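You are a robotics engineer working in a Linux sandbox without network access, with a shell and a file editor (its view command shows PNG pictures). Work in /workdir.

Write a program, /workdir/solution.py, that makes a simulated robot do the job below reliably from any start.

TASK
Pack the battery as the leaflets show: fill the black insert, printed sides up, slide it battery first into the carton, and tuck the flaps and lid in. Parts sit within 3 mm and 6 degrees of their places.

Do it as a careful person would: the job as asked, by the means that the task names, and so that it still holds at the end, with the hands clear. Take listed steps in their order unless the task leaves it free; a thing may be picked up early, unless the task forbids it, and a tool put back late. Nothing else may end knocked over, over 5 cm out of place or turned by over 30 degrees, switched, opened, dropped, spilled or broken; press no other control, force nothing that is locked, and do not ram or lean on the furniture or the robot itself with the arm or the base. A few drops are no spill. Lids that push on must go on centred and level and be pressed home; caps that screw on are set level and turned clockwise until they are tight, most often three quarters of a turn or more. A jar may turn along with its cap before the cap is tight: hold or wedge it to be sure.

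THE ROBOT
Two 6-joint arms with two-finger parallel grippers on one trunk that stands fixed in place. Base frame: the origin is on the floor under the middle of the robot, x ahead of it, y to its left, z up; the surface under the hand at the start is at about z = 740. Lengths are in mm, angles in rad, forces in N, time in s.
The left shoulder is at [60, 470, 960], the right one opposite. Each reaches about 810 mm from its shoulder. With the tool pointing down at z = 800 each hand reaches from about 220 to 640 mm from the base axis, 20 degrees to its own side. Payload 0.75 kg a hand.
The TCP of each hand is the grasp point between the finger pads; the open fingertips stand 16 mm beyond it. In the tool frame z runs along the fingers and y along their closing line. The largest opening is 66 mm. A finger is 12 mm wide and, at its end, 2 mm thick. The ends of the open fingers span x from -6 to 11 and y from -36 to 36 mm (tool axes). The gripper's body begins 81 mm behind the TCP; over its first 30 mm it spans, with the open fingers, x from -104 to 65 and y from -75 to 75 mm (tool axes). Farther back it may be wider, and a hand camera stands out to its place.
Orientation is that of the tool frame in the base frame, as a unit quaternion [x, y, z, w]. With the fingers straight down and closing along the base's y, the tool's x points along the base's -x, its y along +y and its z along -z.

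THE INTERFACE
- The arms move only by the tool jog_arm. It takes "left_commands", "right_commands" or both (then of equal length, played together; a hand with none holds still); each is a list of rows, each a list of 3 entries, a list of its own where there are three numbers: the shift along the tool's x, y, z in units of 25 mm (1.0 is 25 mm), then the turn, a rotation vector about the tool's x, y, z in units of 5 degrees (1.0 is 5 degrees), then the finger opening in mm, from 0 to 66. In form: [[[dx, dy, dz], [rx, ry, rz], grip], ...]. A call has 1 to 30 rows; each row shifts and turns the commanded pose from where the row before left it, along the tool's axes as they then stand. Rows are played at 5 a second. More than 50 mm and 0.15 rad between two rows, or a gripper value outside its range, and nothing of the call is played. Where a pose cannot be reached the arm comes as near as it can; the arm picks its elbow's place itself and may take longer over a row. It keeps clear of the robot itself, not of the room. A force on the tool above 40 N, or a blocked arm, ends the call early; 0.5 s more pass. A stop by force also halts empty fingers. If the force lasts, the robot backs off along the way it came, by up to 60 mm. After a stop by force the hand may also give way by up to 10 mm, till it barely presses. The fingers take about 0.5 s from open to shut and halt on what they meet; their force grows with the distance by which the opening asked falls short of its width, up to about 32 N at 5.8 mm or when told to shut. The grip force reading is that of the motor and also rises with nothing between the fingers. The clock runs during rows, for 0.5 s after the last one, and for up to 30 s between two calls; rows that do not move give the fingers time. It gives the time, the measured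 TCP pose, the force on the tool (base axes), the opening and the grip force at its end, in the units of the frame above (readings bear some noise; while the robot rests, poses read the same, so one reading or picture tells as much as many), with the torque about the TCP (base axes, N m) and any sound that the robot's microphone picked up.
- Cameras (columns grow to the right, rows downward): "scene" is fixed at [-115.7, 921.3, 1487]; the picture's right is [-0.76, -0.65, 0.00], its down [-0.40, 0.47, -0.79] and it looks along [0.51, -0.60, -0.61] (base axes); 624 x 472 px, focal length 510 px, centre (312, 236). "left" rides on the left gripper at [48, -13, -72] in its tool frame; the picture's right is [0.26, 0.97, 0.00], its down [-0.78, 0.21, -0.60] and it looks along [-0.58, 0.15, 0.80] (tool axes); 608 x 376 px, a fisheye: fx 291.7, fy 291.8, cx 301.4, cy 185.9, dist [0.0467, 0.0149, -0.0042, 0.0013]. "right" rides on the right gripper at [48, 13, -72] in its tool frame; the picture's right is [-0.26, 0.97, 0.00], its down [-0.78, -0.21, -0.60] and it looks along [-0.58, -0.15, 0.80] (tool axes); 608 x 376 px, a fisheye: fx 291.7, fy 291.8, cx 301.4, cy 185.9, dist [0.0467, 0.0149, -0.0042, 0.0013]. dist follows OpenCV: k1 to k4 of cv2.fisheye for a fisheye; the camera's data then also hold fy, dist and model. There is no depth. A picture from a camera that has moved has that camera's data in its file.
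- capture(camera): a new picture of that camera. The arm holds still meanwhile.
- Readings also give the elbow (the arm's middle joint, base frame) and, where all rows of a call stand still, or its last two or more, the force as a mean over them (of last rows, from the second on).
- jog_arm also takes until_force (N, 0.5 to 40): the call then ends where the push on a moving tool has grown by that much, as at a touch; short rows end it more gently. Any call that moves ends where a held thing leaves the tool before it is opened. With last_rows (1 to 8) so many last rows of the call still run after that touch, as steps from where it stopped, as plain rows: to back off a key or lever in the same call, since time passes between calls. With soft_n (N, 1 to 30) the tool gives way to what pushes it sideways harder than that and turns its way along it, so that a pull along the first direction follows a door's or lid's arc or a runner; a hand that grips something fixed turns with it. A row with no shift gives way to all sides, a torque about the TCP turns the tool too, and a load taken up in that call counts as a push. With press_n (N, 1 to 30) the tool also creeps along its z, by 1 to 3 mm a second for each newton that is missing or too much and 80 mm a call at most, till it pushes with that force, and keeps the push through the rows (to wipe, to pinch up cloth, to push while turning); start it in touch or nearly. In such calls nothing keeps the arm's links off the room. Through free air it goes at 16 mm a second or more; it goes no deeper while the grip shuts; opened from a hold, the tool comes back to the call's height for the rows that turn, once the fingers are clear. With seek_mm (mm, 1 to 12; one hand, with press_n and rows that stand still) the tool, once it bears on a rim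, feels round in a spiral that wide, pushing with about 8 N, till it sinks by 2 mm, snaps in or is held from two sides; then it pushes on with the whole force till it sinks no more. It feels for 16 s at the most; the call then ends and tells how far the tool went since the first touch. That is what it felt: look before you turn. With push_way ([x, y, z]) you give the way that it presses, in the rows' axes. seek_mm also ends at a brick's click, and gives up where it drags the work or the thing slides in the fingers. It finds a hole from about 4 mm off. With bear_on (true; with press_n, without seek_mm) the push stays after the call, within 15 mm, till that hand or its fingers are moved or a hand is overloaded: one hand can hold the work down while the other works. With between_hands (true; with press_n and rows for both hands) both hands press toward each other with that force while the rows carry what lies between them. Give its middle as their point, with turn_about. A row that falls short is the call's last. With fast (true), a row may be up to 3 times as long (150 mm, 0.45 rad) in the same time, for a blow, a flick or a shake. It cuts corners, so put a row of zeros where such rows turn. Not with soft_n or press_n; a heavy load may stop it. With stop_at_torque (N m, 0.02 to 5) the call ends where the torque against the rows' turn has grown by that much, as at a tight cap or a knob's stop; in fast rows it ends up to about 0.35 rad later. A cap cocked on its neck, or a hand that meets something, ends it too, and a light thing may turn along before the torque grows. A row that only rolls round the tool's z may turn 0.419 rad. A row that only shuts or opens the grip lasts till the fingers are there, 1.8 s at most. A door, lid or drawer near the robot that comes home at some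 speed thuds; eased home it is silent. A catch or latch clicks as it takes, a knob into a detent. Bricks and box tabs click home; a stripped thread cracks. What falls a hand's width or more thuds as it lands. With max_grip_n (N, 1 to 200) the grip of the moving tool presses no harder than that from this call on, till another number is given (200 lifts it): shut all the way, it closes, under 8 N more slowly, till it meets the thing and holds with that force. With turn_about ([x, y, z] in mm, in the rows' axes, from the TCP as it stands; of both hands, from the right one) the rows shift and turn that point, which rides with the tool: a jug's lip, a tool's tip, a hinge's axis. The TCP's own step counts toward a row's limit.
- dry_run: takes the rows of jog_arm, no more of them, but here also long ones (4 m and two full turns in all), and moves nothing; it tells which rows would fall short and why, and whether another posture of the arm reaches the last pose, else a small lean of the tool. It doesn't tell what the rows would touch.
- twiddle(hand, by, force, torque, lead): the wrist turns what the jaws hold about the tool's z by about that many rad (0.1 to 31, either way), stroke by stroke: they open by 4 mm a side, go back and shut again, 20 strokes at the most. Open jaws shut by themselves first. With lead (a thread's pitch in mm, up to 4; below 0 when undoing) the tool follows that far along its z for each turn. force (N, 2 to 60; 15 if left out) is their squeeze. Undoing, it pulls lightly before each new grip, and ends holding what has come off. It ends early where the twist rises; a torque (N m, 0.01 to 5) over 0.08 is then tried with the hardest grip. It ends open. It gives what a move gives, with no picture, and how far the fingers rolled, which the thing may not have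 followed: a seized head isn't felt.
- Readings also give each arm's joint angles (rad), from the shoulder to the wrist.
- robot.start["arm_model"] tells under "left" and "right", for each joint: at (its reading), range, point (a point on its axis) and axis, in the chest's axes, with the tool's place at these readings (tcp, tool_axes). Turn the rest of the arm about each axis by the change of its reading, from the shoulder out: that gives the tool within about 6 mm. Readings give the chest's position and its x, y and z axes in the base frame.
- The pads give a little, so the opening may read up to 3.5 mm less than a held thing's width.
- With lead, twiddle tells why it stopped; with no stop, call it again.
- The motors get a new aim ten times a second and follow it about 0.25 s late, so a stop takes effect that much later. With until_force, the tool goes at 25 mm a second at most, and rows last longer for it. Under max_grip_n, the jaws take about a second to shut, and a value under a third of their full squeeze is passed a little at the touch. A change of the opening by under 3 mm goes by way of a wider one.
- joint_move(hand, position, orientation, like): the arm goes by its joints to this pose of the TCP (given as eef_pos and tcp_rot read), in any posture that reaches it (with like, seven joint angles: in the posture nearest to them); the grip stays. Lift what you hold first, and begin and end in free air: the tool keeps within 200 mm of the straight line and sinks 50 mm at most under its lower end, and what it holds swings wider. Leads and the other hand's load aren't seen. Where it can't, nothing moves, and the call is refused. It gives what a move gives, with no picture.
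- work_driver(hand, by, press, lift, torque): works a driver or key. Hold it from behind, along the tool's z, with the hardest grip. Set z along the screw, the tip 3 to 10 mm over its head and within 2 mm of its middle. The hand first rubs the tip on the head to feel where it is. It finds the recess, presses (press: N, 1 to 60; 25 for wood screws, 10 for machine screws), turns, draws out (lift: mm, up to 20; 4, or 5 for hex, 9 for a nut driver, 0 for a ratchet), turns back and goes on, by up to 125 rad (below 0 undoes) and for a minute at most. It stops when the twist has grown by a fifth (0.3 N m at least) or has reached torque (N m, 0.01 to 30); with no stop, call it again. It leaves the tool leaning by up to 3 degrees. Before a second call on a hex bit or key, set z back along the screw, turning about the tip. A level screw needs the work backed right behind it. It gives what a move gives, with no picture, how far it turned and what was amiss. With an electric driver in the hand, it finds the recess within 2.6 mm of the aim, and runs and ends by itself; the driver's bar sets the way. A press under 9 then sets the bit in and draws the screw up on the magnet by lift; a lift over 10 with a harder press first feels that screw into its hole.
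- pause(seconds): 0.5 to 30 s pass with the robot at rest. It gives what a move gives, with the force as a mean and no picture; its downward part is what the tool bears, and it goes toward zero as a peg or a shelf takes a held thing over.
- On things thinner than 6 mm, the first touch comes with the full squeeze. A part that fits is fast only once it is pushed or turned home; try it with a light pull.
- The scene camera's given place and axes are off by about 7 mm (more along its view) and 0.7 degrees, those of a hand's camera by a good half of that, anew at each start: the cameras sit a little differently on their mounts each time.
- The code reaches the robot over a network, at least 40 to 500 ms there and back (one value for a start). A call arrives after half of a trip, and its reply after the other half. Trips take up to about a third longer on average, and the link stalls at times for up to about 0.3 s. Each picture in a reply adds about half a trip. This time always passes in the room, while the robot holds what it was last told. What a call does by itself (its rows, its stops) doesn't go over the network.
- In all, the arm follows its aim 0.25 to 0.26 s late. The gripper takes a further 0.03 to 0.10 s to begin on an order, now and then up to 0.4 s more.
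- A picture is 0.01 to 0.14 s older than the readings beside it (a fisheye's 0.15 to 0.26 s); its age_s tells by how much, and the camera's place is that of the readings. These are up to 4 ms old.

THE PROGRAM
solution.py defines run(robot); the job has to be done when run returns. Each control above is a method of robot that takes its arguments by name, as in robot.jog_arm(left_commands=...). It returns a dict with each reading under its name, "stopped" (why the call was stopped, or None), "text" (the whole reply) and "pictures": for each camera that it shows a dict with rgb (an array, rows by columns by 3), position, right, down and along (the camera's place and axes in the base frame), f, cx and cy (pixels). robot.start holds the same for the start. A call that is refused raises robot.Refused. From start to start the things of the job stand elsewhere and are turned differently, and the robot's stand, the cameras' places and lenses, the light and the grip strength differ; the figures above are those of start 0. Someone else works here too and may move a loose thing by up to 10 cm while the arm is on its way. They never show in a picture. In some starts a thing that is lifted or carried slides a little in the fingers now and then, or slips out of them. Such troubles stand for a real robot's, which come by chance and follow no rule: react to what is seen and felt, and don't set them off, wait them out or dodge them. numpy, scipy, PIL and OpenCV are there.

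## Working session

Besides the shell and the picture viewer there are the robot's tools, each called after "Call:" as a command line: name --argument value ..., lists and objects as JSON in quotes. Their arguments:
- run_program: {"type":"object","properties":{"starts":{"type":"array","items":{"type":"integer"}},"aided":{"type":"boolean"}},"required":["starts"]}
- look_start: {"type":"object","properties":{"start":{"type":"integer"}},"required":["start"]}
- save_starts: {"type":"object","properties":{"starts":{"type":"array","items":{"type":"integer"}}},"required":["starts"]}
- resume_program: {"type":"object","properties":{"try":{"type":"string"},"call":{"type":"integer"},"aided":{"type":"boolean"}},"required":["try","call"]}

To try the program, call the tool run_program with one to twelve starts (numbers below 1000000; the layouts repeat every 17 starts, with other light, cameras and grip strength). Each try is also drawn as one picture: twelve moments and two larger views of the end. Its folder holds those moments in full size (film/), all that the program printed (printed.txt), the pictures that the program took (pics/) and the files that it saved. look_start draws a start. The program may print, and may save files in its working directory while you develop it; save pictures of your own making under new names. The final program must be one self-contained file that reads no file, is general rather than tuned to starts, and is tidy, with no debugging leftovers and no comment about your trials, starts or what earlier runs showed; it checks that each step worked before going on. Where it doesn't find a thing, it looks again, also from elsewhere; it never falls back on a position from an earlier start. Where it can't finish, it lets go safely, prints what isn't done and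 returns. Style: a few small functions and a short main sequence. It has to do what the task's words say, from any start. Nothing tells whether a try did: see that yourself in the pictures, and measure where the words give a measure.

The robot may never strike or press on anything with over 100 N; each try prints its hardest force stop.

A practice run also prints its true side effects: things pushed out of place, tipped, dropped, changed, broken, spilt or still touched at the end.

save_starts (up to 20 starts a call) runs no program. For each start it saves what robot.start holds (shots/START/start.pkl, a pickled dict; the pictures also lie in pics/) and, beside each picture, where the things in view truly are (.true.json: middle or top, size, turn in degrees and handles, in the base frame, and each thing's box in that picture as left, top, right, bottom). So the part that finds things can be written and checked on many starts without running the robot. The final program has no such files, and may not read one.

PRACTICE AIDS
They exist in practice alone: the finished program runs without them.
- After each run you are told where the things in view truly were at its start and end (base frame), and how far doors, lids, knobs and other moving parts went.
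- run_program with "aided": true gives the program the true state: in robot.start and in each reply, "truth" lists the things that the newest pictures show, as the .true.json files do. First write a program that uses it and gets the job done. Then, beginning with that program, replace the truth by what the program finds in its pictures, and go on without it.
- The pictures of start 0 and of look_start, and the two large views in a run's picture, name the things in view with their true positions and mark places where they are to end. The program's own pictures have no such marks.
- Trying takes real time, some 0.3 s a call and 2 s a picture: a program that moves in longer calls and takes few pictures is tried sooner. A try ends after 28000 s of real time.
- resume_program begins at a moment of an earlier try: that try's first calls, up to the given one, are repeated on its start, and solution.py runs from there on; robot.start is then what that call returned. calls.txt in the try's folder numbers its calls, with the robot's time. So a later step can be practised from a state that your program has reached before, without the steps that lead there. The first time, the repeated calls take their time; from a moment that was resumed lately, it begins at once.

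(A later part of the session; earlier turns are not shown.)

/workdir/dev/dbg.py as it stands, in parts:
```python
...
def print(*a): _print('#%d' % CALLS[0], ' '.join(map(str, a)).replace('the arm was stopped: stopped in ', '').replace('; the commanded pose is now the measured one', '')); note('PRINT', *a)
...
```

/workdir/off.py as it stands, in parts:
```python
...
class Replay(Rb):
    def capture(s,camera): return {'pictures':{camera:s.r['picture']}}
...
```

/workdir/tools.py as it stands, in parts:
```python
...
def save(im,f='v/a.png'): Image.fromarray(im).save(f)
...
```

```bash
cd /workdir && python3 - <<'E'
from PIL import Image, ImageDraw
d='runs/097_start86/pics/'
ns=['216','218','220','231','234','238','241','243','259','274','279','283']
W,H=456,282
im=Image.new('RGB',(W*3,H*4))
for i,n in enumerate(ns):
    p=Image.open(d+n+'_left.png').convert('RGB').resize((W,H))
    ImageDraw.Draw(p).text((5,5),n,fill='yellow')
    im.paste(p,(i%3*W,i//3*H))
im.save('v/a.png')
E
cat src/h_main.py; cat src/f_cell.py
```

```text
# ---------------------------------------------------------------- the job

def persist(cell, step, tries):
    """Do a step; after a trouble, let go and try again."""
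    for tries_left in reversed(range(tries)):
        try:
            if cell.carton.lost:
                cell.search(cell.carton)
            return step(cell)
        except (Trouble, cell.robot.Refused) as trouble:
            cell.let_go()
            if not tries_left:
                raise Trouble("%s (%s)" % (step.__name__.replace("_", " "), trouble))
            print("Trying again:", trouble)


def run(robot):
    cell = Cell(robot)
    try:
        for step, tries in ((survey, 2), (load_carton, 20), (push_home, 3), (fold_flaps, 4), (tuck_lid, 5)):
            persist(cell, step, tries)
        cell.travel(cell.left, pose(330, 430, 990))
        print("The battery is packed.")
    except (Trouble, robot.Refused) as trouble:
        print("Not done:", trouble)
# ---------------------------------------------------------------- finding, picking and placing

LOOKOUTS = (390, 430), (480, 220), (320, 200), (300, -30), (450, 0), (300, 400), (470, 480), (380, 110)
VANTAGES = [pose(x, y, 940, pitch=32, yaw=90) for x in range(260, 560, 20) for y in range(-100, 560, 20)]
FIRST_LOOKS = {"left": ((-10, 170, 32, 90), (-140, 170, 32, 90), (-70, 130, 32, 90)),
               "right": ((-30, 180, 32, -90), (-30, 110, 20, -50), (-30, 110, 32, -90), (-30, 140, 38, -110))}
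IN_HAND = np.diag([2.5, .4, 1.2, 1, 3, .5]) ** 2
IN_POCKET = np.diag([3, 3, 3, 5, 5, 3]) ** 2
SEATED = {STRIP: (1.85, 2), BOOKLET: (2.6, 1.6), BATTERY: (2.6, 3.6)}   # how far a part may seem off its seat, and a corner over it


class Cell:
    """The two arms and what is known of the things around them."""

    def __init__(self, robot):
        self.robot = robot
        self.left, self.right = Arm(robot, "left"), Arm(robot, "right")
        self.belief = Belief([self.left, self.right])
        self.carton = Thing(CARTON, pose(390, 430, FIXTURE))
        self.insert = Thing(INSERT, pose(300, 80, TABLE))
        self.rest = Thing(REST, pose(470, 100, TABLE))
        self.parts = []
        self.right.jump(pose(330, -430, 990))
        self.left.jump(pose(390, 430, 960, pitch=32, yaw=90))

    def look(self, arm):
        """Take a picture; open, empty fingers in it also tell where the camera sits on the hand."""
        view = View(arm, self.robot.capture(camera=arm.side)["pictures"][arm.side])
        unsure = arm.camera_doubt[2, 2] ** .5
        if arm.load is None and arm.width > 30 and unsure > .12:
            twist, known = view.descend(inv(arm.camera), finger_edges(arm.width), arm.camera_doubt, 2 + 6 * unsure, np.zeros(6))
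            if view.agreement(inv(arm.camera) @ motion(twist), finger_edges(arm.width)) > .7:
                arm.camera, arm.camera_doubt = inv(motion(twist)) @ arm.camera, inv(inv(arm.camera_doubt) + known)
        for hull in finger_hulls(arm.width):
            view.hide(inv(arm.camera), hull)
        self.belief.age(arm)
        return view

    def place(self, part):
        return self.insert.pose @ part.seat if part.seated else part.pose

    def lose(self, thing):
        """Note that a thing has to be found again."""
        thing.pose, thing.doubt, thing.lost, thing.seated = self.place(thing), ASTRAY, True, False

    def on_insert(self, place, margin=0):
        middle = (inv(self.insert.pose) @ place)[None, :3, 3]
        return INSERT.top(middle, margin)[0] > 0 and middle[0, 2] > -2

    def under_carton(self, place):
        middle = (inv(self.carton.pose) @ place)[None, :3, 3]
        return CARTON.top(middle)[0] > 0 and middle[0, 2] < -10

    def clearance(self, points, *but):
        """How high points stand over the table and over the things on it."""
        gaps = [points[:, 2] - TABLE]
        for thing in (self.rest, self.insert, *self.parts):
            if thing in self.belief.members and not thing.lost and thing not in but:
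                local = apply(inv(self.place(thing)), points)
                gaps.append(local[:, 2] - thing.shape.top(local))
        return np.min(gaps, axis=0)

    def edges(self, thing, place, marks=False):
        """The edges, or only the marks, of a thing at a place, but for those under the stand, in the carton or by the rest's rim."""
        edges = thing.shape.marks if marks else thing.shape.on_black if self.on_insert(place) else thing.shape.edges
        points = apply(place, edges[:, :3])
        in_carton = (thing is self.insert) & (CARTON.top(apply(inv(self.carton.pose), points), 8) > 0)
        outer, inner = (REST.top(apply(inv(self.rest.pose), points), margin) > 0 for margin in (4.5, -4.5))
        by_rim = (thing in self.parts) & outer & ~inner
        return edges[(points[:, 0] > PLATFORM[0] + 6) & ~in_carton & ~by_rim]

    def track(self, view, thing, reach=5, start=np.zeros(6)):
        """Correct a thing's pose from a picture; tells whether the thing shows near where it was."""
        T, edges = inv(view.pose) @ thing.pose, self.edges(thing, thing.pose)
        if not len(edges):
            return False
        fit, twist, known = view.align(T, edges, thing.doubt + self.belief.spread(view.arm, thing.pose), reach, 45, start)
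        return fit > .55 and self.belief.take_in(view, thing, twist, known, view.agreement(T @ motion(twist), edges, 65) > .8)

    def detect(self, view, thing):
        """Where a thing may lie in a picture, best first: how well it fits, how much of it shows, and its pose."""
        found, shape = [], thing.shape
        for place in [thing.pose] + view.candidates(shape, np.r_[view.pose[:2, 3], thing.pose[2, 3]], 170 + shape.size.max() / 2):
            T = inv(view.pose) @ place
            if len(self.edges(thing, place, True)) and not self.under_carton(place):
                fit, twist, _ = view.align(T, self.edges(thing, place), thing.doubt + self.belief.spread(view.arm, place),
                                           shape.size.max() / 14, 45)
                found.append(((fit + view.agreement(T @ motion(twist), self.edges(thing, place, True), 20)) / 2,
                              view.share(T @ motion(twist), shape), place @ motion(twist * (thing.doubt.diagonal() > 1))))
        return sorted(found, key=lambda entry: -entry[0])

    def adopt(self, view, thing, place):
        """Take a thing to be at a new place, and to lie flat there if it can and the picture fits that about as well."""
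        gaps = self.clearance(apply(level(place), grid(2, 1 / 5).reshape(-1, 3) * thing.shape.size), thing, *self.parts)
        if place[2, 2] > (.988 if np.ptp(gaps) < 1 else .998) and abs(gaps.min()) < 4.5 and gaps[12] < gaps.min() + 1:
            flat, edges = up(level(place), -gaps.min()), self.edges(thing, place)
            fit = view.align(inv(view.pose) @ flat, edges, LEVEL + self.belief.spread(view.arm, flat), 4, 45)[0]
            if fit > view.agreement(inv(view.pose) @ place, edges, 45) - .05:
                place, thing.doubt = flat, LEVEL
        thing.pose = place
        self.belief.forget(thing, thing.doubt)
        return self.track(view, thing, 12) and self.track(view, thing)

    def spot(self, view, thing, reach=8):
        """Track a thing, if need be from where a search of the picture finds it nearby."""
        if self.track(view, thing, reach):
            return True
        if view.share(inv(view.pose) @ thing.pose, thing.shape) > .3:
            for fit, _, place in self.detect(view, thing):
                off = between(thing.pose, place)
                if fit > .83 and norm(off[:3]) < 45 and norm(off[3:]) < 20 and self.track(view, thing, 8, off):
                    return self.track(view, thing)
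        return False

    def sight(self, view, thing, reach=8):
        """Correct the pose of a thing that must be in view, near where it was."""
        if not self.spot(view, thing, reach):
            self.lose(thing)
            raise Trouble("the %s is not where it was" % thing.shape.name)

    def search(self, thing, wanted=lambda place: True):
        """Look for a thing from above: where it was, where something like it shows, and all over; gives the last view."""
        arm, shape, was = self.left, thing.shape, thing.pose
        hints = [was] + [pose(x, y, was[2, 3], yaw=90) for x, y in sorted(LOOKOUTS, key=lambda spot: norm(spot - was[:2, 3]))]
        spots = [spot for spot in VANTAGES if arm.slack(spot) > .1]
        for turn in range(14):
            view = self.look(arm)
            for other in (self.carton, self.insert, self.rest):
                in_view = view.share(inv(view.pose) @ other.pose, other.shape) > .25
                if other is not thing and other in self.belief.members and in_view and not other.lost:
                    self.spot(view, other, 10)
            found = [entry for entry in self.detect(view, thing) if entry[0] > .73 and wanted(entry[2])]
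            for fit, share, place in sorted(found, key=lambda entry: norm((entry[2] - was)[:3, 3]) / 300 - entry[0]):
                if fit > .84 - .006 * turn and share > .8 and self.adopt(view, thing, place):
                    thing.lost = False
                    return view
                if turn % 3 != 2:
                    hints.insert(0, place)
                    break
            hint = hints.pop(0) if hints else was
            best = max(spots, key=lambda spot: view.share(inv(spot @ arm.camera) @ hint, shape, 20) - norm((spot - hint)[:3, 3]) / 500)
            spots = [spot for spot in spots if norm((spot - best)[:3, 3]) > 30]
            self.travel(arm, best)
        raise Trouble("the %s was not found" % shape.name)

    def calibrate(self, arm, thing):
        """Let an arm look at a thing from two places, which tells how far its hand is turned from the readings."""
        spots = [pose(*thing.pose[:3, 3] + [0, y, z], pitch=pitch, yaw=yaw) for y, z, pitch, yaw in FIRST_LOOKS[arm.side]]
        for spot in [spot for spot in spots if arm.slack(spot) > .05][:2]:
            self.travel(arm, spot)
            self.sight(self.look(arm), thing, 10)
        arm.calibrated = True

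    def way_out(self, place, shape):
        """The shift that takes a load out from under the carton's open lid and away from the robot's stand."""
        points, at = apply(place, grid(4, 1 / 8).reshape(-1, 3) * shape.size), mouth(self.carton)
        x, y, z = apply(inv(at), points).T
        back = (y + 45)[(abs(x) < 65) & (y < 20) & (z < -10)].max(initial=0)
        return pose(*[max(0, PLATFORM[0] + 4 - points[:, 0].min()), 0, 0] - back * at[:3, 1])

    def travel(self, arm, target, height=800):
        """Go to a pose through free air; the other arm makes room, and the hand turns where nothing is near."""
        other = self.right if arm is self.left else self.left
        if other.pose[2, 3] < 980:
            other.move(up(other.pose, max(0, 830 - other.pose[2, 3])), pose(330, 430 * SIDE[other.side], 990))
        start, turns = arm.pose, abs(arm.solve(target)[5] - arm.q[5]) > .6
        if arm.load:
            start = self.way_out(start @ arm.hold, arm.load.shape) @ start
        way = [up(T, max(0, (810 if turns else height) - T[2, 3])) for T in (start, target)]
        if turns:
            lane = [pose(np.clip(T[0, 3], 325, max(325, self.rest.pose[0, 3] - 45)) - T[0, 3]) @ T for T in way]
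            way[1:1] = [T for T in lane if arm.slack(T) > 0]
        arm.move(start, *way, target, step=4 if arm.load is self.insert and self.parts[0].seated else 25)

    def choose(self, thing, ways, *goals):
        """The merit of the best way to take a thing and hold it at its goals, the arm, and the grip."""
        best = -np.inf, None, None
        for way in sorted(ways, key=lambda way: way.awkwardness):
            if AT_EASE - way.awkwardness > best[0]:
                grip = self.fit_in(thing, way)
                for arm, cost in ((self.left, grip.awkwardness), (self.right, grip.awkwardness + 4)):
                    merit = min(ease(arm, place @ grip.hand, self.rest) for place in (self.place(thing), *goals)) - cost
                    best = max(best, (merit, arm, grip), key=lambda option: option[0])
        return best

    def reach(self, thing, ways, *goals):
        """The best arm, ready for work, and its grip."""
        merit, arm, grip = self.choose(thing, ways, *goals)
        if merit == -np.inf:
            self.lose(thing)
            raise Trouble("the %s is out of reach" % thing.shape.name)
        if not arm.calibrated:
            self.calibrate(arm, self.insert)
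        return arm, grip

    def fit_in(self, thing, grip):
        """A grip raised till the fingertips just bear on what is there; that and earlier tries count against it."""
        tips = apply(grip.hand, fingertips(grip.width + 3, grip.opening))
        raised = max(0, -1.2 - self.clearance(apply(self.place(thing), tips)).min())
        misses = grip.force > 0 and tips[:, 2].min() + raised > thing.shape.size[2] - 2.2
        tries = sum(norm(between(grip.hand, hand)) < 14 for hand in thing.grips_tried)
        return grip._replace(hand=up(grip.hand, raised), awkwardness=np.inf if misses else grip.awkwardness + 6 * raised + 4 * tries)

    def grasp(self, thing, ways, goal):
        """Grip a thing so that it can be brought to its goal; gives the arm."""
        earlier = thing.grips_tried
        for height in (70, 25) if thing.doubt is LEVEL else (70, 60, 25):
            if height > 50:
                thing.grips_tried = earlier
                arm, grip = self.reach(thing, ways, goal)
                thing.grips_tried = [*earlier, grip.hand]
            arm.grip = 66
            self.travel(arm, up(thing.pose @ grip.hand, height), 800 if height > 50 else 0)
            view = self.look(arm)
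            if thing is not self.insert:
                self.track(view, self.insert if self.on_insert(thing.pose, 30) else self.rest, height / 6)
            self.sight(view, thing, height / 6)
        hand = thing.pose @ self.fit_in(thing, grip).hand
        arm.fingers(grip.opening)
        arm.move(hand @ pose(z=12), hand @ pose(z=4), step=8)
        arm.settle(hand @ pose(z=4), .6)
        for lower in (0, 1, 1.5):
            arm.move(up(hand, -lower), step=2, free=False)
            if (arm.pose - hand)[2, 3] < .7:
                break
        arm.fingers(grip.width - 6, grip.force, rows=6)
        arm.load, arm.hold = thing, inv(arm.pose) @ thing.pose
        arm.hold[1, 3] = inv(grip.hand)[1, 3]
        if thing.doubt is LEVEL:
            thing.home = thing.pose
        return arm

    def pick(self, thing, ways, goal):
        arm = self.grasp(thing, ways, goal)
        arm.move(up(arm.pose, 9), step=8)
        self.check_hold(arm, False)
        return arm

    def check_hold(self, arm, strict=True):
        """See how the hand holds its load; gives the view, with the load left out."""
        view, shape = self.look(arm), arm.load.shape
        if abs(arm.width - arm.grip - 4.5) > 3.5:
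            raise Trouble("the %s is not held" % shape.name)
        slopes = np.array([between(arm.hold, motion(step) @ arm.hold) * 100 for step in np.eye(6) / 100]).T
        edges = self.edges(arm.load, arm.pose @ arm.hold) if shape is INSERT else shape.on_black
        fit, twist, _ = view.align(inv(arm.camera) @ arm.hold, edges, slopes @ IN_HAND @ slopes.T, 5, 36)
        if fit > .65:
            arm.hold = arm.hold @ motion(twist)
        elif strict:
            raise Trouble("the %s has turned in the fingers" % shape.name)
        view.hide(inv(arm.camera) @ arm.hold, shape.corners)
        return view

    def release_pose(self, arm, place):
        """The hand's pose for letting go of its load at a place, with the fingertips clear of what is there."""
        hand, but = place @ inv(arm.hold), self.parts if arm.load is self.insert else []
        return up(hand, max(.5, 1.6 - self.clearance(apply(hand, fingertips(arm.width, arm.width + 5)), arm.load, *but).min()))

    def release(self, arm, place):
        arm.fingers(arm.width + 5)
        arm.load.pose, arm.load.doubt = place, LEVEL
        self.belief.forget(arm.load, LEVEL)
        arm.load = None
        arm.move(up(arm.pose, 25), step=8)
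        arm.fingers(66)

    def put_down(self, arm, place):
        """Set the load down at a free place."""
        arm.load.home = place
        self.travel(arm, up(place, 10) @ inv(arm.hold), 790)
        self.check_hold(arm, False)
        arm.move(self.release_pose(arm, place), step=4, free=False)
        self.release(arm, place)

    def pushes(self, part, shift):
        """The ways to set the shut fingertips beside a part so that they can push it by a shift, clear of all else."""
        size, way, ways = part.shape.size, np.r_[shift / norm(shift), 0], []
        back = -way @ part.pose[:3, :2]
        rim = apply(part.pose, [*back / abs(2 * back / size[:2]).max(), size[2]])
        for grip in RUBS:
            hand = pose(*rim - 9 * way, yaw=heading(part.pose)) @ grip.hand
            gaps = [self.clearance(apply(hand, fingertips(0, 0)) + far * way, part).min() for far in np.arange(0, norm(shift) + 14, 3)]
            lower = gaps[0] + 1 if gaps[0] < min(gaps) + .3 else min(gaps) - .7
            if min(gaps) > 1.6:
                ways.append(grip._replace(hand=inv(part.pose) @ up(hand, -min(lower, size[2] + 1))))
        return ways

    def hover(self, part, ways=()):
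        """See a part from close over it, or over one of these hand poses; gives the view and the hand's pose below."""
        upright = inv(self.place(part)) @ level(self.place(part))
        arm, grip = self.reach(part, ways or [way._replace(hand=upright @ way.hand) for way in RUBS])
        arm.grip = 66
        self.travel(arm, up(self.place(part) @ grip.hand, 45))
        view = self.look(arm)
        self.track(view, self.insert if self.on_insert(self.place(part), 30) else self.rest, 8)
        self.sight(view, self.insert if part.seated else part)
        return view, self.place(part) @ grip.hand

    def inspect(self, part):
        """Find anew, from near by, how a part lies."""
        part.doubt = ASTRAY
        self.belief.forget(part, ASTRAY)
        self.adopt(self.hover(part)[0], part, part.pose)

    def stroke(self, part, shifts, ways=()):
        """Set the shut fingertips on a part, or beside it, and take them through shifts of the base frame; gives a last view."""
        view, hand = self.hover(part, ways)
        arm = view.arm
        arm.fingers(0)
        arm.move(up(hand, 8), step=8)
        arm.move(*[shift @ hand for shift in shifts], step=4, free=False)
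        arm.move(up(arm.pose, 35), step=8)
        arm.fingers(66)
        return self.look(arm)

    def let_go(self):
        """Put back what a hand still holds, note where a fallen thing may lie, and draw the hands back."""
        for arm in (self.left, self.right):
            thing = arm.load
            inside = thing and depth(self.carton, arm.pose @ arm.hold) > 0
            if thing and not inside and arm.holds():
                with suppress(Trouble):
                    self.put_down(arm, thing.home)
            if arm.load:
                place, arm.load = arm.pose @ arm.hold, None
                thing.pose = place if inside else pose(*place[:2, 3], TABLE + 8, yaw=heading(place))
                arm.fingers(arm.width + 5)
            if thing:
                self.lose(thing)
            if arm.pose[2, 3] < 870:
                with suppress(Trouble):
                    arm.move(arm.pose @ pose(z=20), free=False)
                arm.jump(up(arm.pose, 880 - arm.pose[2, 3]))
                arm.fingers(66)
```

View /workdir/v/a.png

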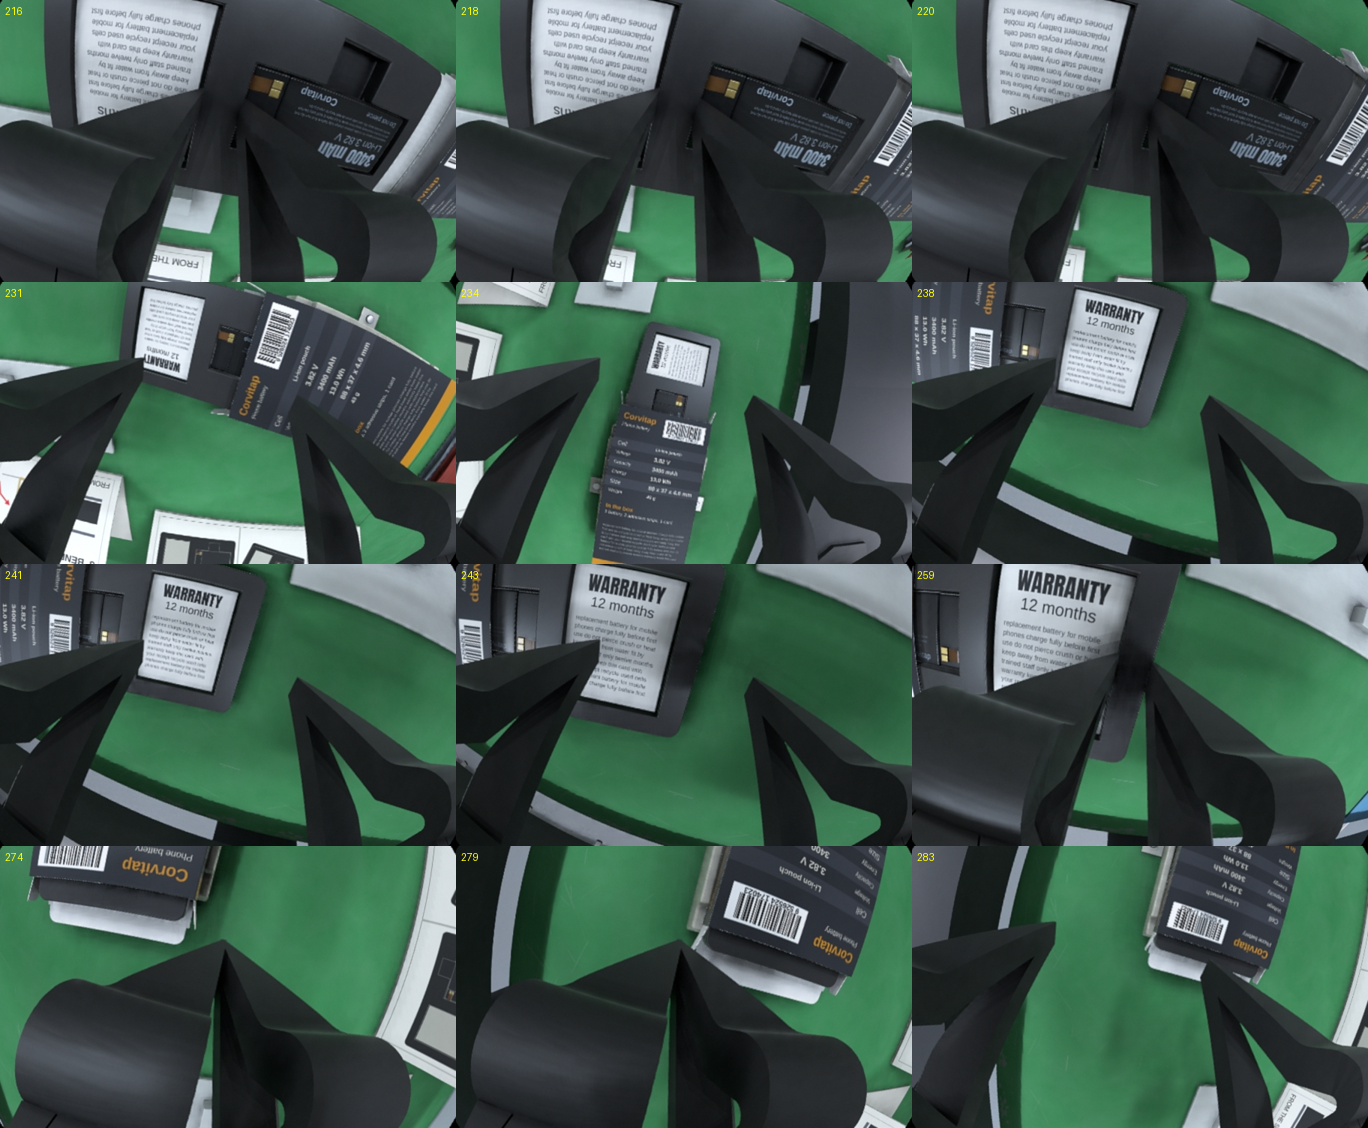

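```bash
cd /workdir && cp solution.py final_097.py && rm -rf src_v10 && cp -r src src_v10 && cat > solution.py <<'E'
def run(robot):
    s = robot.start
    print(s.get("text", "")[:900])
    for cam in ("scene", "left"):
        r = robot.capture(camera=cam)
        for t in r.get("truth", []):
            if any(k in str(t.get("name")) for k in ("insert", "carton", "fixture")):
                print(cam, {k: v for k, v in t.items() if k != "box"})
E
cat src/b_arm.py
```

```text
# ---------------------------------------------------------------- moving

class Arm:
    """One arm. Its joints read off by `offsets`, which the pictures correct as the job goes on."""

    def __init__(self, robot, side):
        self.robot, self.side, s = robot, side, SIDE[side]
        self.offsets = np.zeros(6)
        self.trim = np.zeros((2, 6))
        self.camera = TCP @ pose(48, -12.8 * s, -71.8)
        self.camera[:3, :3] = TCP[:3, :3] @ Rotation.from_matrix(np.transpose(
            [[.2562 * s, .9666, 0], [-.7755, .2056 * s, -.5968], [-.577, .1527 * s, .8024]])).as_matrix()
        self.camera_doubt = np.diag([3, 3, 4, .25, .25, .25]) ** 2
        self.grip, self.travel, self.calibrated = 66, 0, False
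        self.load, self.hold = None, None           # the thing in the hand, and its pose there
        self.read(robot.start)
        self.aim = self.q

    def read(self, reply):
        s = SIDE[self.side]
        angles = np.array(reply[self.side + "_joint angles"])[[0, 1, 3, 4, 5, 6]]
        self.q = angles * [-s, 1, 1, -s, 1, -s] - [0, 0, np.pi / 2, 0, 0, 0]
        self.width = reply[self.side + "_gripper_width"]

    def correct(self, change):
        self.offsets = self.offsets + change

    @property
    def pose(self):
        return links(self.side, self.q + self.offsets)[-1]

    def solve(self, target):
        return joints(self.side, target) - self.offsets

    def slack(self, *targets):
        """How far the joints stay from their ends at these poses; below zero one is out of reach."""
        q = np.array([self.solve(target) for target in targets])
        return np.minimum(q - LOWEST, HIGHEST - q).min()

    def jump(self, target):
        """Go through free air by the joints; this also sets the robot's aim to a known pose."""
        self.aim = self.solve(target)
        tool = links(self.side, self.aim)[-1] @ TCP
        self.travel += norm(between(self.pose, target)[:3])
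        self.read(self.robot.joint_move(hand=self.side, position=tool[:3, 3].tolist(),
                                        orientation=Rotation.from_matrix(tool[:3, :3]).as_quat().tolist()))

    def send(self, aims, **options):
        """Play joint aims as rows, with more rows where a step is too long."""
        tools = [links(self.side, self.aim)[-1] @ TCP]
        for aim in aims:
            size = norm(between(tools[-1], links(self.side, aim)[-1] @ TCP) / [40, 40, 40, 7.5, 7.5, 7.5])
            tools += [links(self.side, q)[-1] @ TCP for q in np.linspace(self.aim, aim, 2 + int(size))[1:]]
            self.aim = aim
        steps = [between(a, b) for a, b in zip(tools, tools[1:])]
        rows = [[(step[:3] / 25).tolist(), (step[3:] / 5).tolist(), self.grip] for step in steps]
        for chunk in np.array_split(np.arange(len(rows)), 1 + (len(rows) - 1) // 30):
            reply = self.robot.jog_arm(**{self.side + "_commands": [rows[i] for i in chunk]}, **options)
            self.read(reply)
            if reply["stopped"] or "out of reach" in reply["text"]:
                self.aim = self.q + sag_and_friction(self.side, self.q)[0]
                raise Trouble("the arm was stopped: %s" % (reply["stopped"] or "out of reach"))

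    def follow(self, path, free=True):
        """Go through joint readings, each joint led by its sag and friction, and end at ease."""
        aims, at, way = [], self.q, np.zeros(6)
        for q in path:
            way = np.where(abs(q - at) > 6e-4, np.sign(q - at), way)
            at = np.where(abs(q - at) > 6e-4, q, at)
            sag, friction = sag_and_friction(self.side, q)
            aims.append(q + sag + self.trim[0] + way * (friction + self.trim[1]))
        self.send(aims + 2 * aims[-1:] + [q + sag + self.trim[0]])
        miss = np.clip(path[-1] - self.q, -.01, .01) * free
        self.trim = np.clip(self.trim + [.2 * miss * abs(way), .04 * miss * way], [[-.005], [-.002]], [[.005], [.002]])

    def move(self, *targets, step=25, free=True):
        """Move the fingertips in straight lines, by about `step` mm a row."""
        if self.slack(*targets) < -.02:
            raise Trouble("a place is out of the arm's reach")
        path, start = [self.q], self.pose
        for target in targets:
            first, last = path[-1] + self.offsets, joints(self.side, target)
            length = max(norm(between(start, target)[:3]), 220 * abs(last - first).max())
            for share in .5 - .5 * np.cos(np.linspace(0, np.pi, 2 + int(1.4 * length / step))[1:]):
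                hand = links(self.side, first + share * (last - first))[-1]
                hand[:3, 3] = start[:3, 3] + share * (target - start)[:3, 3]
                path.append(self.solve(hand).clip(LOWEST, HIGHEST))
            start, self.travel = target, self.travel + length
        self.follow(path[1:], free)

    def settle(self, target, within=.3):
        """Bring the fingertips to a place: to its height with the whole arm, the rest of the way with the wrist."""
        for _ in range(8):
            if (abs(target - self.pose)[:3, 3] < [2, 2, .6]).all() and norm(between(target, self.pose)[3:]) < .8:
                break
            self.follow([self.solve(target)])
        if norm((target - self.pose)[:3, 3]) > 5:
            raise Trouble("the hand has met something")
        for _ in range(10):
            miss = (target - self.pose)[:2, 3]
            if abs(miss).max() < within:
                break
            sway = (self.pose[:3, :3] @ jacobian(self.side, self.q, self.pose)[:3])[:2, 3:5]
            self.send([self.aim + np.r_[0, 0, 0, np.linalg.solve(sway, .6 * miss), 0]])

    def holds(self):
        """Whether something keeps the fingers from shutting as far as they were told."""
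        self.send([self.aim] * 3)
        return self.width > self.grip + 2

    def fingers(self, opening, force=200, rows=3):
        self.grip = float(np.clip(opening, 0, 66))
        self.send([self.aim] * rows, max_grip_n=force)
```

Call:
resume_program --try "097_start86" --call 219 --aided true

```text
start 86: the program ran to its end; ended at 438 s after 2 calls; force stops 0; side effects: rp insert is still touched; rp booklet is still touched; picture: runs/098_start86/film.png
truly, at the start (base frame, mm): pocket insert middle [335.0, 31.0, 747.0], turned -99.0 degrees; replacement battery middle [479.0, 58.0, 762.0], turned -88.0 degrees; warranty booklet middle [487.0, -132.0, 761.0], turned -88.0 degrees; adhesive strip pack middle [453.0, -43.0, 761.0], turned -88.0 degrees; adhesive strip pack middle [513.0, -41.0, 761.0], turned -88.0 degrees; open battery carton middle [370.0, 340.0, 780.0], turned 180.0 degrees; tuck tongue middle [370.0, 216.0, 768.0], turned to 80.0 degrees (shut -20.0, open 90.0); carton lid middle [370.0, 231.0, 769.0], turned to 100.0 degrees (shut 0.0, open 175.0); dust flap middle [426.0, 232.0, 781.0], turned to 105.0 degrees (shut 0.0, open 150.0); white cell nest middle [525.0, -438.0, 746.0], turned -90.0 degrees; leaflet middle [675.0, -81.0, 873.0], turned -88.0 degrees; parts rest middle [483.0, -32.0, 750.0], turned -88.0 degrees; blue cell nest middle [525.0, -523.0, 746.0], turned -90.0 degrees; slim sample battery middle [675.0, -447.0, 762.0], turned 0.0 degrees; short sample battery middle [675.0, -525.0, 762.0], turned 0.0 degrees; yellow cell nest middle [525.0, -608.0, 746.0], turned -90.0 degrees
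truly, at the end (base frame, mm): pocket insert middle [372.0, 216.0, 782.0], turned -90.0 degrees; replacement battery middle [372.0, 255.0, 784.0], turned -90.0 degrees; warranty booklet middle [372.0, 165.0, 784.0], turned -90.0 degrees; open battery carton middle [370.0, 340.0, 780.0], turned -180.0 degrees; dust flap middle [426.0, 232.0, 781.0], turned to 105.0 degrees (shut 0.0, open 150.0); parts rest middle [483.0, -32.0, 750.0], turned -88.0 degrees; white cell nest middle [525.0, -438.0, 746.0], turned -90.0 degrees; blue cell nest middle [525.0, -523.0, 746.0], turned -90.0 degrees; yellow cell nest middle [525.0, -608.0, 746.0], turned -90.0 degrees; leaflet middle [675.0, -81.0, 873.0], turned -88.0 degrees; slim sample battery middle [675.0, -447.0, 762.0], turned 0.0 degrees; short sample battery middle [675.0, -525.0, 762.0], turned 0.0 degrees; cell rest middle [675.0, -525.0, 750.0], turned -90.0 degrees; leaflet middle [736.0, 385.0, 873.0], turned -91.0 degrees; long sample battery middle [675.0, -603.0, 762.0], turned 0.0 degrees
truly, parts that move: tuck tongue turns from -20 (shut) to 90 (open) degrees: 80 at the start, 80 to 80 on the way, 80 at the end; carton lid turns from 0 (shut) to 175 (open) degrees: 100 at the start, 100 to 100.1 on the way, 100.1 at the end; dust flap turns from 0 (shut) to 150 (open) degrees: 105 at the start, 105 to 105 on the way, 105 at the end
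time: 437.4
left_eef_pos: [366.4, 135.0, 802.7]
left_tcp_rot: [0.997, 0.031, 0.064, 0.007]
left_wrist_force: [5.9, -6.9, -2.5]
left_wrist_torque: [0.0, 0.13, -0.07]
left_gripper_width: 13.1
left_grasp_force: 32.7
left_joint angles: [0.871, 0.527, 0.0, 1.724, -0.127, 0.803, -2.126]
left_elbow: [193.8, 318.8, 1189.7]
right_eef_pos: [335.5, -431.2, 1001.7]
right_tcp_rot: [-0.027, 1.0, -0.007, 0.015]
right_wrist_force: [0.2, 0.2, 0.7]
right_wrist_torque: [-0.01, 0.0, -0.02]
right_gripper_width: 65.9
right_grasp_force: 0.1
right_joint angles: [0.152, -0.262, 0.0, 2.047, -0.017, 1.33, 0.103]
right_elbow: [38.2, -474.6, 1265.4]
left joints allow a turn about the tool's z of: [0.873, -5.061]
chest position: [-0.0, 0.2, 959.9]
chest axes: [[1.0, 0.0, 0.0], [0.0, 1.0, 0.0], [0.0, 0.0, 1.0]]
scene {'name': 'pocket insert', 'centre': [372.0, 216.0, 782.0], 'size': [187.0, 100.0, 14.0], 'yaw': -90.0, 'tilt': 1, 'foot_top_z': [773.0, 790.0]}
scene {'name': 'open battery carton', 'centre': [370.0, 340.0, 780.0], 'size': [109.0, 198.0, 20.0], 'yaw': -180.0, 'tilt': 0, 'foot_top_z': [770.0, 790.0]}
scene {'name': 'carton lid', 'centre': [370.0, 230.0, 769.0], 'handles': [[370.0, 223.0, 768.0]], 'moves': 'turns', 'axis': [1.0, 0.0, 0.0], 'pivot': [370.0, 239.0, 771.0], 'now': 100.1, 'shut_open': [0.0, 175.0]}
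left {'name': 'pocket insert', 'centre': [372.0, 216.0, 782.0], 'size': [187.0, 100.0, 14.0], 'yaw': -90.0, 'tilt': 1, 'foot_top_z': [773.0, 790.0]}
left {'name': 'open battery carton', 'centre': [370.0, 340.0, 780.0], 'size': [109.0, 198.0, 20.0], 'yaw': -180.0, 'tilt': 0, 'foot_top_z': [770.0, 790.0]}
```

Call:
resume_program --try "097_start86" --call 221 --aided true

```text
start 86: the program ran to its end; ended at 444 s after 2 calls; force stops 0; side effects: rp insert is still touched; rp booklet is still touched; picture: runs/099_start86/film.png
truly, at the start (base frame, mm): pocket insert middle [335.0, 31.0, 747.0], turned -99.0 degrees; replacement battery middle [479.0, 58.0, 762.0], turned -88.0 degrees; warranty booklet middle [487.0, -132.0, 761.0], turned -88.0 degrees; adhesive strip pack middle [453.0, -43.0, 761.0], turned -88.0 degrees; adhesive strip pack middle [513.0, -41.0, 761.0], turned -88.0 degrees; open battery carton middle [370.0, 340.0, 780.0], turned 180.0 degrees; tuck tongue middle [370.0, 216.0, 768.0], turned to 80.0 degrees (shut -20.0, open 90.0); carton lid middle [370.0, 231.0, 769.0], turned to 100.0 degrees (shut 0.0, open 175.0); dust flap middle [426.0, 232.0, 781.0], turned to 105.0 degrees (shut 0.0, open 150.0); white cell nest middle [525.0, -438.0, 746.0], turned -90.0 degrees; leaflet middle [675.0, -81.0, 873.0], turned -88.0 degrees; parts rest middle [483.0, -32.0, 750.0], turned -88.0 degrees; blue cell nest middle [525.0, -523.0, 746.0], turned -90.0 degrees; slim sample battery middle [675.0, -447.0, 762.0], turned 0.0 degrees; short sample battery middle [675.0, -525.0, 762.0], turned 0.0 degrees; yellow cell nest middle [525.0, -608.0, 746.0], turned -90.0 degrees
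truly, at the end (base frame, mm): pocket insert middle [372.0, 268.0, 783.0], turned -90.0 degrees; warranty booklet middle [372.0, 218.0, 785.0], turned -91.0 degrees; open battery carton middle [370.0, 340.0, 781.0], turned -180.0 degrees; dust flap middle [426.0, 233.0, 783.0], turned to 105.0 degrees (shut 0.0, open 150.0); parts rest middle [483.0, -32.0, 750.0], turned -88.0 degrees; white cell nest middle [525.0, -438.0, 746.0], turned -90.0 degrees; blue cell nest middle [525.0, -523.0, 746.0], turned -90.0 degrees; yellow cell nest middle [525.0, -608.0, 746.0], turned -90.0 degrees; leaflet middle [675.0, -81.0, 873.0], turned -88.0 degrees; slim sample battery middle [675.0, -447.0, 762.0], turned 0.0 degrees; leaflet middle [736.0, 385.0, 873.0], turned -91.0 degrees; short sample battery middle [675.0, -525.0, 762.0], turned 0.0 degrees; cell rest middle [675.0, -525.0, 750.0], turned -90.0 degrees; long sample battery middle [675.0, -603.0, 762.0], turned 0.0 degrees
truly, parts that move: tuck tongue turns from -20 (shut) to 90 (open) degrees: 80 at the start, 80 to 80 on the way, 80 at the end; carton lid turns from 0 (shut) to 175 (open) degrees: 100 at the start, 100 to 100 on the way, 100 at the end; dust flap turns from 0 (shut) to 150 (open) degrees: 105 at the start, 105 to 105 on the way, 105 at the end
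time: 442.4
left_eef_pos: [366.0, 187.4, 802.0]
left_tcp_rot: [0.997, 0.03, 0.072, 0.002]
left_wrist_force: [7.3, -8.2, -5.1]
left_wrist_torque: [-0.09, 0.08, -0.07]
left_gripper_width: 13.1
left_grasp_force: 32.7
left_joint angles: [0.794, 0.431, 0.0, 1.904, -0.157, 0.71, -2.173]
left_elbow: [189.8, 345.8, 1208.7]
right_eef_pos: [335.5, -431.2, 1001.7]
right_tcp_rot: [-0.027, 1.0, -0.007, 0.015]
right_wrist_force: [0.2, 0.2, 0.7]
right_wrist_torque: [-0.01, 0.0, -0.02]
right_gripper_width: 65.9
right_grasp_force: 0.1
right_joint angles: [0.152, -0.262, 0.0, 2.047, -0.017, 1.33, 0.103]
right_elbow: [38.2, -474.6, 1265.4]
left joints allow a turn about the tool's z of: [0.873, -5.236]
chest position: [-0.0, 0.2, 959.9]
chest axes: [[1.0, 0.0, 0.0], [0.0, 1.0, 0.0], [0.0, 0.0, 1.0]]
scene {'name': 'pocket insert', 'centre': [372.0, 268.0, 783.0], 'size': [187.0, 100.0, 14.0], 'yaw': -90.0, 'tilt': 1, 'foot_top_z': [775.0, 791.0]}
scene {'name': 'open battery carton', 'centre': [370.0, 340.0, 781.0], 'size': [109.0, 198.0, 20.0], 'yaw': -180.0, 'tilt': 0, 'foot_top_z': [770.0, 792.0]}
left {'name': 'pocket insert', 'centre': [372.0, 268.0, 783.0], 'size': [187.0, 100.0, 14.0], 'yaw': -90.0, 'tilt': 1, 'foot_top_z': [775.0, 791.0]}
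left {'name': 'open battery carton', 'centre': [370.0, 340.0, 781.0], 'size': [109.0, 198.0, 20.0], 'yaw': -180.0, 'tilt': 0, 'foot_top_z': [770.0, 792.0]}
```

Call:
resume_program --try "097_start86" --call 222 --aided true

```text
start 86: the program ran to its end; ended at 448 s after 2 calls; force stops 0; side effects: rp insert is still touched; picture: runs/100_start86/film.png
truly, at the start (base frame, mm): pocket insert middle [335.0, 31.0, 747.0], turned -99.0 degrees; replacement battery middle [479.0, 58.0, 762.0], turned -88.0 degrees; warranty booklet middle [487.0, -132.0, 761.0], turned -88.0 degrees; adhesive strip pack middle [453.0, -43.0, 761.0], turned -88.0 degrees; adhesive strip pack middle [513.0, -41.0, 761.0], turned -88.0 degrees; open battery carton middle [370.0, 340.0, 780.0], turned 180.0 degrees; tuck tongue middle [370.0, 216.0, 768.0], turned to 80.0 degrees (shut -20.0, open 90.0); carton lid middle [370.0, 231.0, 769.0], turned to 100.0 degrees (shut 0.0, open 175.0); dust flap middle [426.0, 232.0, 781.0], turned to 105.0 degrees (shut 0.0, open 150.0); white cell nest middle [525.0, -438.0, 746.0], turned -90.0 degrees; leaflet middle [675.0, -81.0, 873.0], turned -88.0 degrees; parts rest middle [483.0, -32.0, 750.0], turned -88.0 degrees; blue cell nest middle [525.0, -523.0, 746.0], turned -90.0 degrees; slim sample battery middle [675.0, -447.0, 762.0], turned 0.0 degrees; short sample battery middle [675.0, -525.0, 762.0], turned 0.0 degrees; yellow cell nest middle [525.0, -608.0, 746.0], turned -90.0 degrees
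truly, at the end (base frame, mm): pocket insert middle [371.0, 308.0, 782.0], turned -90.0 degrees; warranty booklet middle [371.0, 258.0, 785.0], turned -90.0 degrees; open battery carton middle [370.0, 340.0, 781.0], turned -180.0 degrees; tuck tongue middle [370.0, 216.0, 769.0], turned to 80.0 degrees (shut -20.0, open 90.0); dust flap middle [314.0, 232.0, 782.0], turned to 105.0 degrees (shut 0.0, open 150.0); dust flap middle [426.0, 232.0, 783.0], turned to 105.0 degrees (shut 0.0, open 150.0); parts rest middle [483.0, -32.0, 750.0], turned -88.0 degrees; white cell nest middle [525.0, -438.0, 746.0], turned -90.0 degrees; blue cell nest middle [525.0, -523.0, 746.0], turned -90.0 degrees; yellow cell nest middle [525.0, -608.0, 746.0], turned -90.0 degrees; leaflet middle [736.0, 385.0, 873.0], turned -91.0 degrees; slim sample battery middle [675.0, -447.0, 762.0], turned 0.0 degrees; short sample battery middle [675.0, -525.0, 762.0], turned 0.0 degrees; leaflet middle [675.0, -81.0, 873.0], turned -88.0 degrees; cell rest middle [675.0, -525.0, 750.0], turned -90.0 degrees; long sample battery middle [675.0, -603.0, 762.0], turned 0.0 degrees
truly, parts that move: tuck tongue turns from -20 (shut) to 90 (open) degrees: 80 at the start, 80 to 80 on the way, 80 at the end; carton lid turns from 0 (shut) to 175 (open) degrees: 100 at the start, 100 to 100 on the way, 100 at the end; dust flap turns from 0 (shut) to 150 (open) degrees: 105 at the start, 105 to 105 on the way, 105 at the end; dust flap turns from 0 (shut) to 150 (open) degrees: 105 at the start, 105 to 105 on the way, 105 at the end; dust flap turns from 0 (shut) to 150 (open) degrees: 105 at the start, 105 to 105 on the way, 105 at the end; dust flap turns from 0 (shut) to 150 (open) degrees: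 105 at the start, 105 to 105 on the way, 105 at the end
time: 446.9
left_eef_pos: [365.0, 227.6, 802.2]
left_tcp_rot: [0.997, 0.034, 0.076, 0.005]
left_wrist_force: [5.1, -4.7, -2.1]
left_wrist_torque: [-0.02, 0.13, -0.02]
left_gripper_width: 13.1
left_grasp_force: 32.7
left_joint angles: [0.721, 0.361, 0.0, 2.033, -0.162, 0.635, -2.227]
left_elbow: [184.8, 366.8, 1220.7]
right_eef_pos: [335.5, -431.2, 1001.7]
right_tcp_rot: [-0.027, 1.0, -0.007, 0.015]
right_wrist_force: [0.2, 0.2, 0.7]
right_wrist_torque: [-0.01, 0.0, -0.02]
right_gripper_width: 65.9
right_grasp_force: 0.1
right_joint angles: [0.152, -0.262, 0.0, 2.047, -0.017, 1.33, 0.103]
right_elbow: [38.2, -474.6, 1265.4]
left joints allow a turn about the tool's z of: [0.698, -5.236]
chest position: [-0.0, 0.2, 959.9]
chest axes: [[1.0, 0.0, 0.0], [0.0, 1.0, 0.0], [0.0, 0.0, 1.0]]
scene {'name': 'pocket insert', 'centre': [371.0, 308.0, 782.0], 'size': [187.0, 100.0, 14.0], 'yaw': -90.0, 'tilt': 1, 'foot_top_z': [773.0, 791.0]}
scene {'name': 'open battery carton', 'centre': [370.0, 340.0, 781.0], 'size': [109.0, 198.0, 20.0], 'yaw': -180.0, 'tilt': 1, 'foot_top_z': [770.0, 792.0]}
left {'name': 'pocket insert', 'centre': [371.0, 308.0, 782.0], 'size': [187.0, 100.0, 14.0], 'yaw': -90.0, 'tilt': 1, 'foot_top_z': [773.0, 791.0]}
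left {'name': 'open battery carton', 'centre': [370.0, 340.0, 781.0], 'size': [109.0, 198.0, 20.0], 'yaw': -180.0, 'tilt': 1, 'foot_top_z': [770.0, 792.0]}
```

Call:
resume_program --try "097_start86" --call 227 --aided true

```text
start 86: the program ran to its end; ended at 462 s after 2 calls; force stops 0; side effects: none; picture: runs/101_start86/film.png
truly, at the start (base frame, mm): pocket insert middle [335.0, 31.0, 747.0], turned -99.0 degrees; replacement battery middle [479.0, 58.0, 762.0], turned -88.0 degrees; warranty booklet middle [487.0, -132.0, 761.0], turned -88.0 degrees; adhesive strip pack middle [453.0, -43.0, 761.0], turned -88.0 degrees; adhesive strip pack middle [513.0, -41.0, 761.0], turned -88.0 degrees; open battery carton middle [370.0, 340.0, 780.0], turned 180.0 degrees; tuck tongue middle [370.0, 216.0, 768.0], turned to 80.0 degrees (shut -20.0, open 90.0); carton lid middle [370.0, 231.0, 769.0], turned to 100.0 degrees (shut 0.0, open 175.0); dust flap middle [426.0, 232.0, 781.0], turned to 105.0 degrees (shut 0.0, open 150.0); white cell nest middle [525.0, -438.0, 746.0], turned -90.0 degrees; leaflet middle [675.0, -81.0, 873.0], turned -88.0 degrees; parts rest middle [483.0, -32.0, 750.0], turned -88.0 degrees; blue cell nest middle [525.0, -523.0, 746.0], turned -90.0 degrees; slim sample battery middle [675.0, -447.0, 762.0], turned 0.0 degrees; short sample battery middle [675.0, -525.0, 762.0], turned 0.0 degrees; yellow cell nest middle [525.0, -608.0, 746.0], turned -90.0 degrees
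truly, at the end (base frame, mm): pocket insert middle [371.0, 308.0, 779.0], turned -90.0 degrees; warranty booklet middle [371.0, 257.0, 780.0], turned -90.0 degrees; open battery carton middle [370.0, 340.0, 780.0], turned -180.0 degrees; tuck tongue middle [370.0, 216.0, 768.0], turned to 80.0 degrees (shut -20.0, open 90.0); dust flap middle [426.0, 232.0, 781.0], turned to 105.0 degrees (shut 0.0, open 150.0); dust flap middle [314.0, 232.0, 781.0], turned to 105.0 degrees (shut 0.0, open 150.0); parts rest middle [483.0, -32.0, 750.0], turned -88.0 degrees; white cell nest middle [525.0, -438.0, 746.0], turned -90.0 degrees; blue cell nest middle [525.0, -523.0, 746.0], turned -90.0 degrees; yellow cell nest middle [525.0, -608.0, 746.0], turned -90.0 degrees; leaflet middle [675.0, -81.0, 873.0], turned -88.0 degrees; leaflet middle [736.0, 385.0, 873.0], turned -91.0 degrees; slim sample battery middle [675.0, -447.0, 762.0], turned 0.0 degrees; short sample battery middle [675.0, -525.0, 762.0], turned 0.0 degrees; cell rest middle [675.0, -525.0, 750.0], turned -90.0 degrees; long sample battery middle [675.0, -603.0, 762.0], turned 0.0 degrees
truly, parts that move: tuck tongue turns from -20 (shut) to 90 (open) degrees: 80 at the start, 80 to 80 on the way, 80 at the end; carton lid turns from 0 (shut) to 175 (open) degrees: 100 at the start, 100 to 100 on the way, 100 at the end; dust flap turns from 0 (shut) to 150 (open) degrees: 105 at the start, 105 to 105 on the way, 105 at the end; dust flap turns from 0 (shut) to 150 (open) degrees: 105 at the start, 105 to 105 on the way, 105 at the end; dust flap turns from 0 (shut) to 150 (open) degrees: 105 at the start, 105 to 105 on the way, 105 at the end
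time: 461.0
left_eef_pos: [365.8, 180.5, 791.4]
left_tcp_rot: [0.672, 0.703, 0.133, -0.189]
left_wrist_force: [0.5, -1.5, -0.8]
left_wrist_torque: [0.03, -0.06, -0.02]
left_gripper_width: 0.0
left_grasp_force: 25.5
left_joint angles: [0.864, 0.754, 0.0, 1.412, -0.227, 1.395, -0.576]
left_elbow: [225.8, 284.8, 1138.7]
right_eef_pos: [335.5, -431.2, 1001.7]
right_tcp_rot: [-0.027, 1.0, -0.007, 0.015]
right_wrist_force: [0.2, 0.2, 0.7]
right_wrist_torque: [-0.01, 0.0, -0.02]
right_gripper_width: 65.9
right_grasp_force: 0.1
right_joint angles: [0.152, -0.262, 0.0, 2.047, -0.017, 1.33, 0.103]
right_elbow: [38.2, -474.6, 1265.4]
left joints allow a turn about the tool's z of: [2.443, -3.491]
chest position: [-0.0, 0.2, 959.9]
chest axes: [[1.0, 0.0, 0.0], [0.0, 1.0, 0.0], [0.0, 0.0, 1.0]]
scene {'name': 'pocket insert', 'centre': [371.0, 308.0, 779.0], 'size': [187.0, 100.0, 14.0], 'yaw': -90.0, 'tilt': 0, 'foot_top_z': [772.0, 785.0]}
scene {'name': 'open battery carton', 'centre': [370.0, 340.0, 780.0], 'size': [109.0, 198.0, 20.0], 'yaw': -180.0, 'tilt': 0, 'foot_top_z': [770.0, 790.0]}
left {'name': 'pocket insert', 'centre': [371.0, 308.0, 779.0], 'size': [187.0, 100.0, 14.0], 'yaw': -90.0, 'tilt': 0, 'foot_top_z': [772.0, 785.0]}
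left {'name': 'open battery carton', 'centre': [370.0, 340.0, 780.0], 'size': [109.0, 198.0, 20.0], 'yaw': -180.0, 'tilt': 0, 'foot_top_z': [770.0, 790.0]}
```

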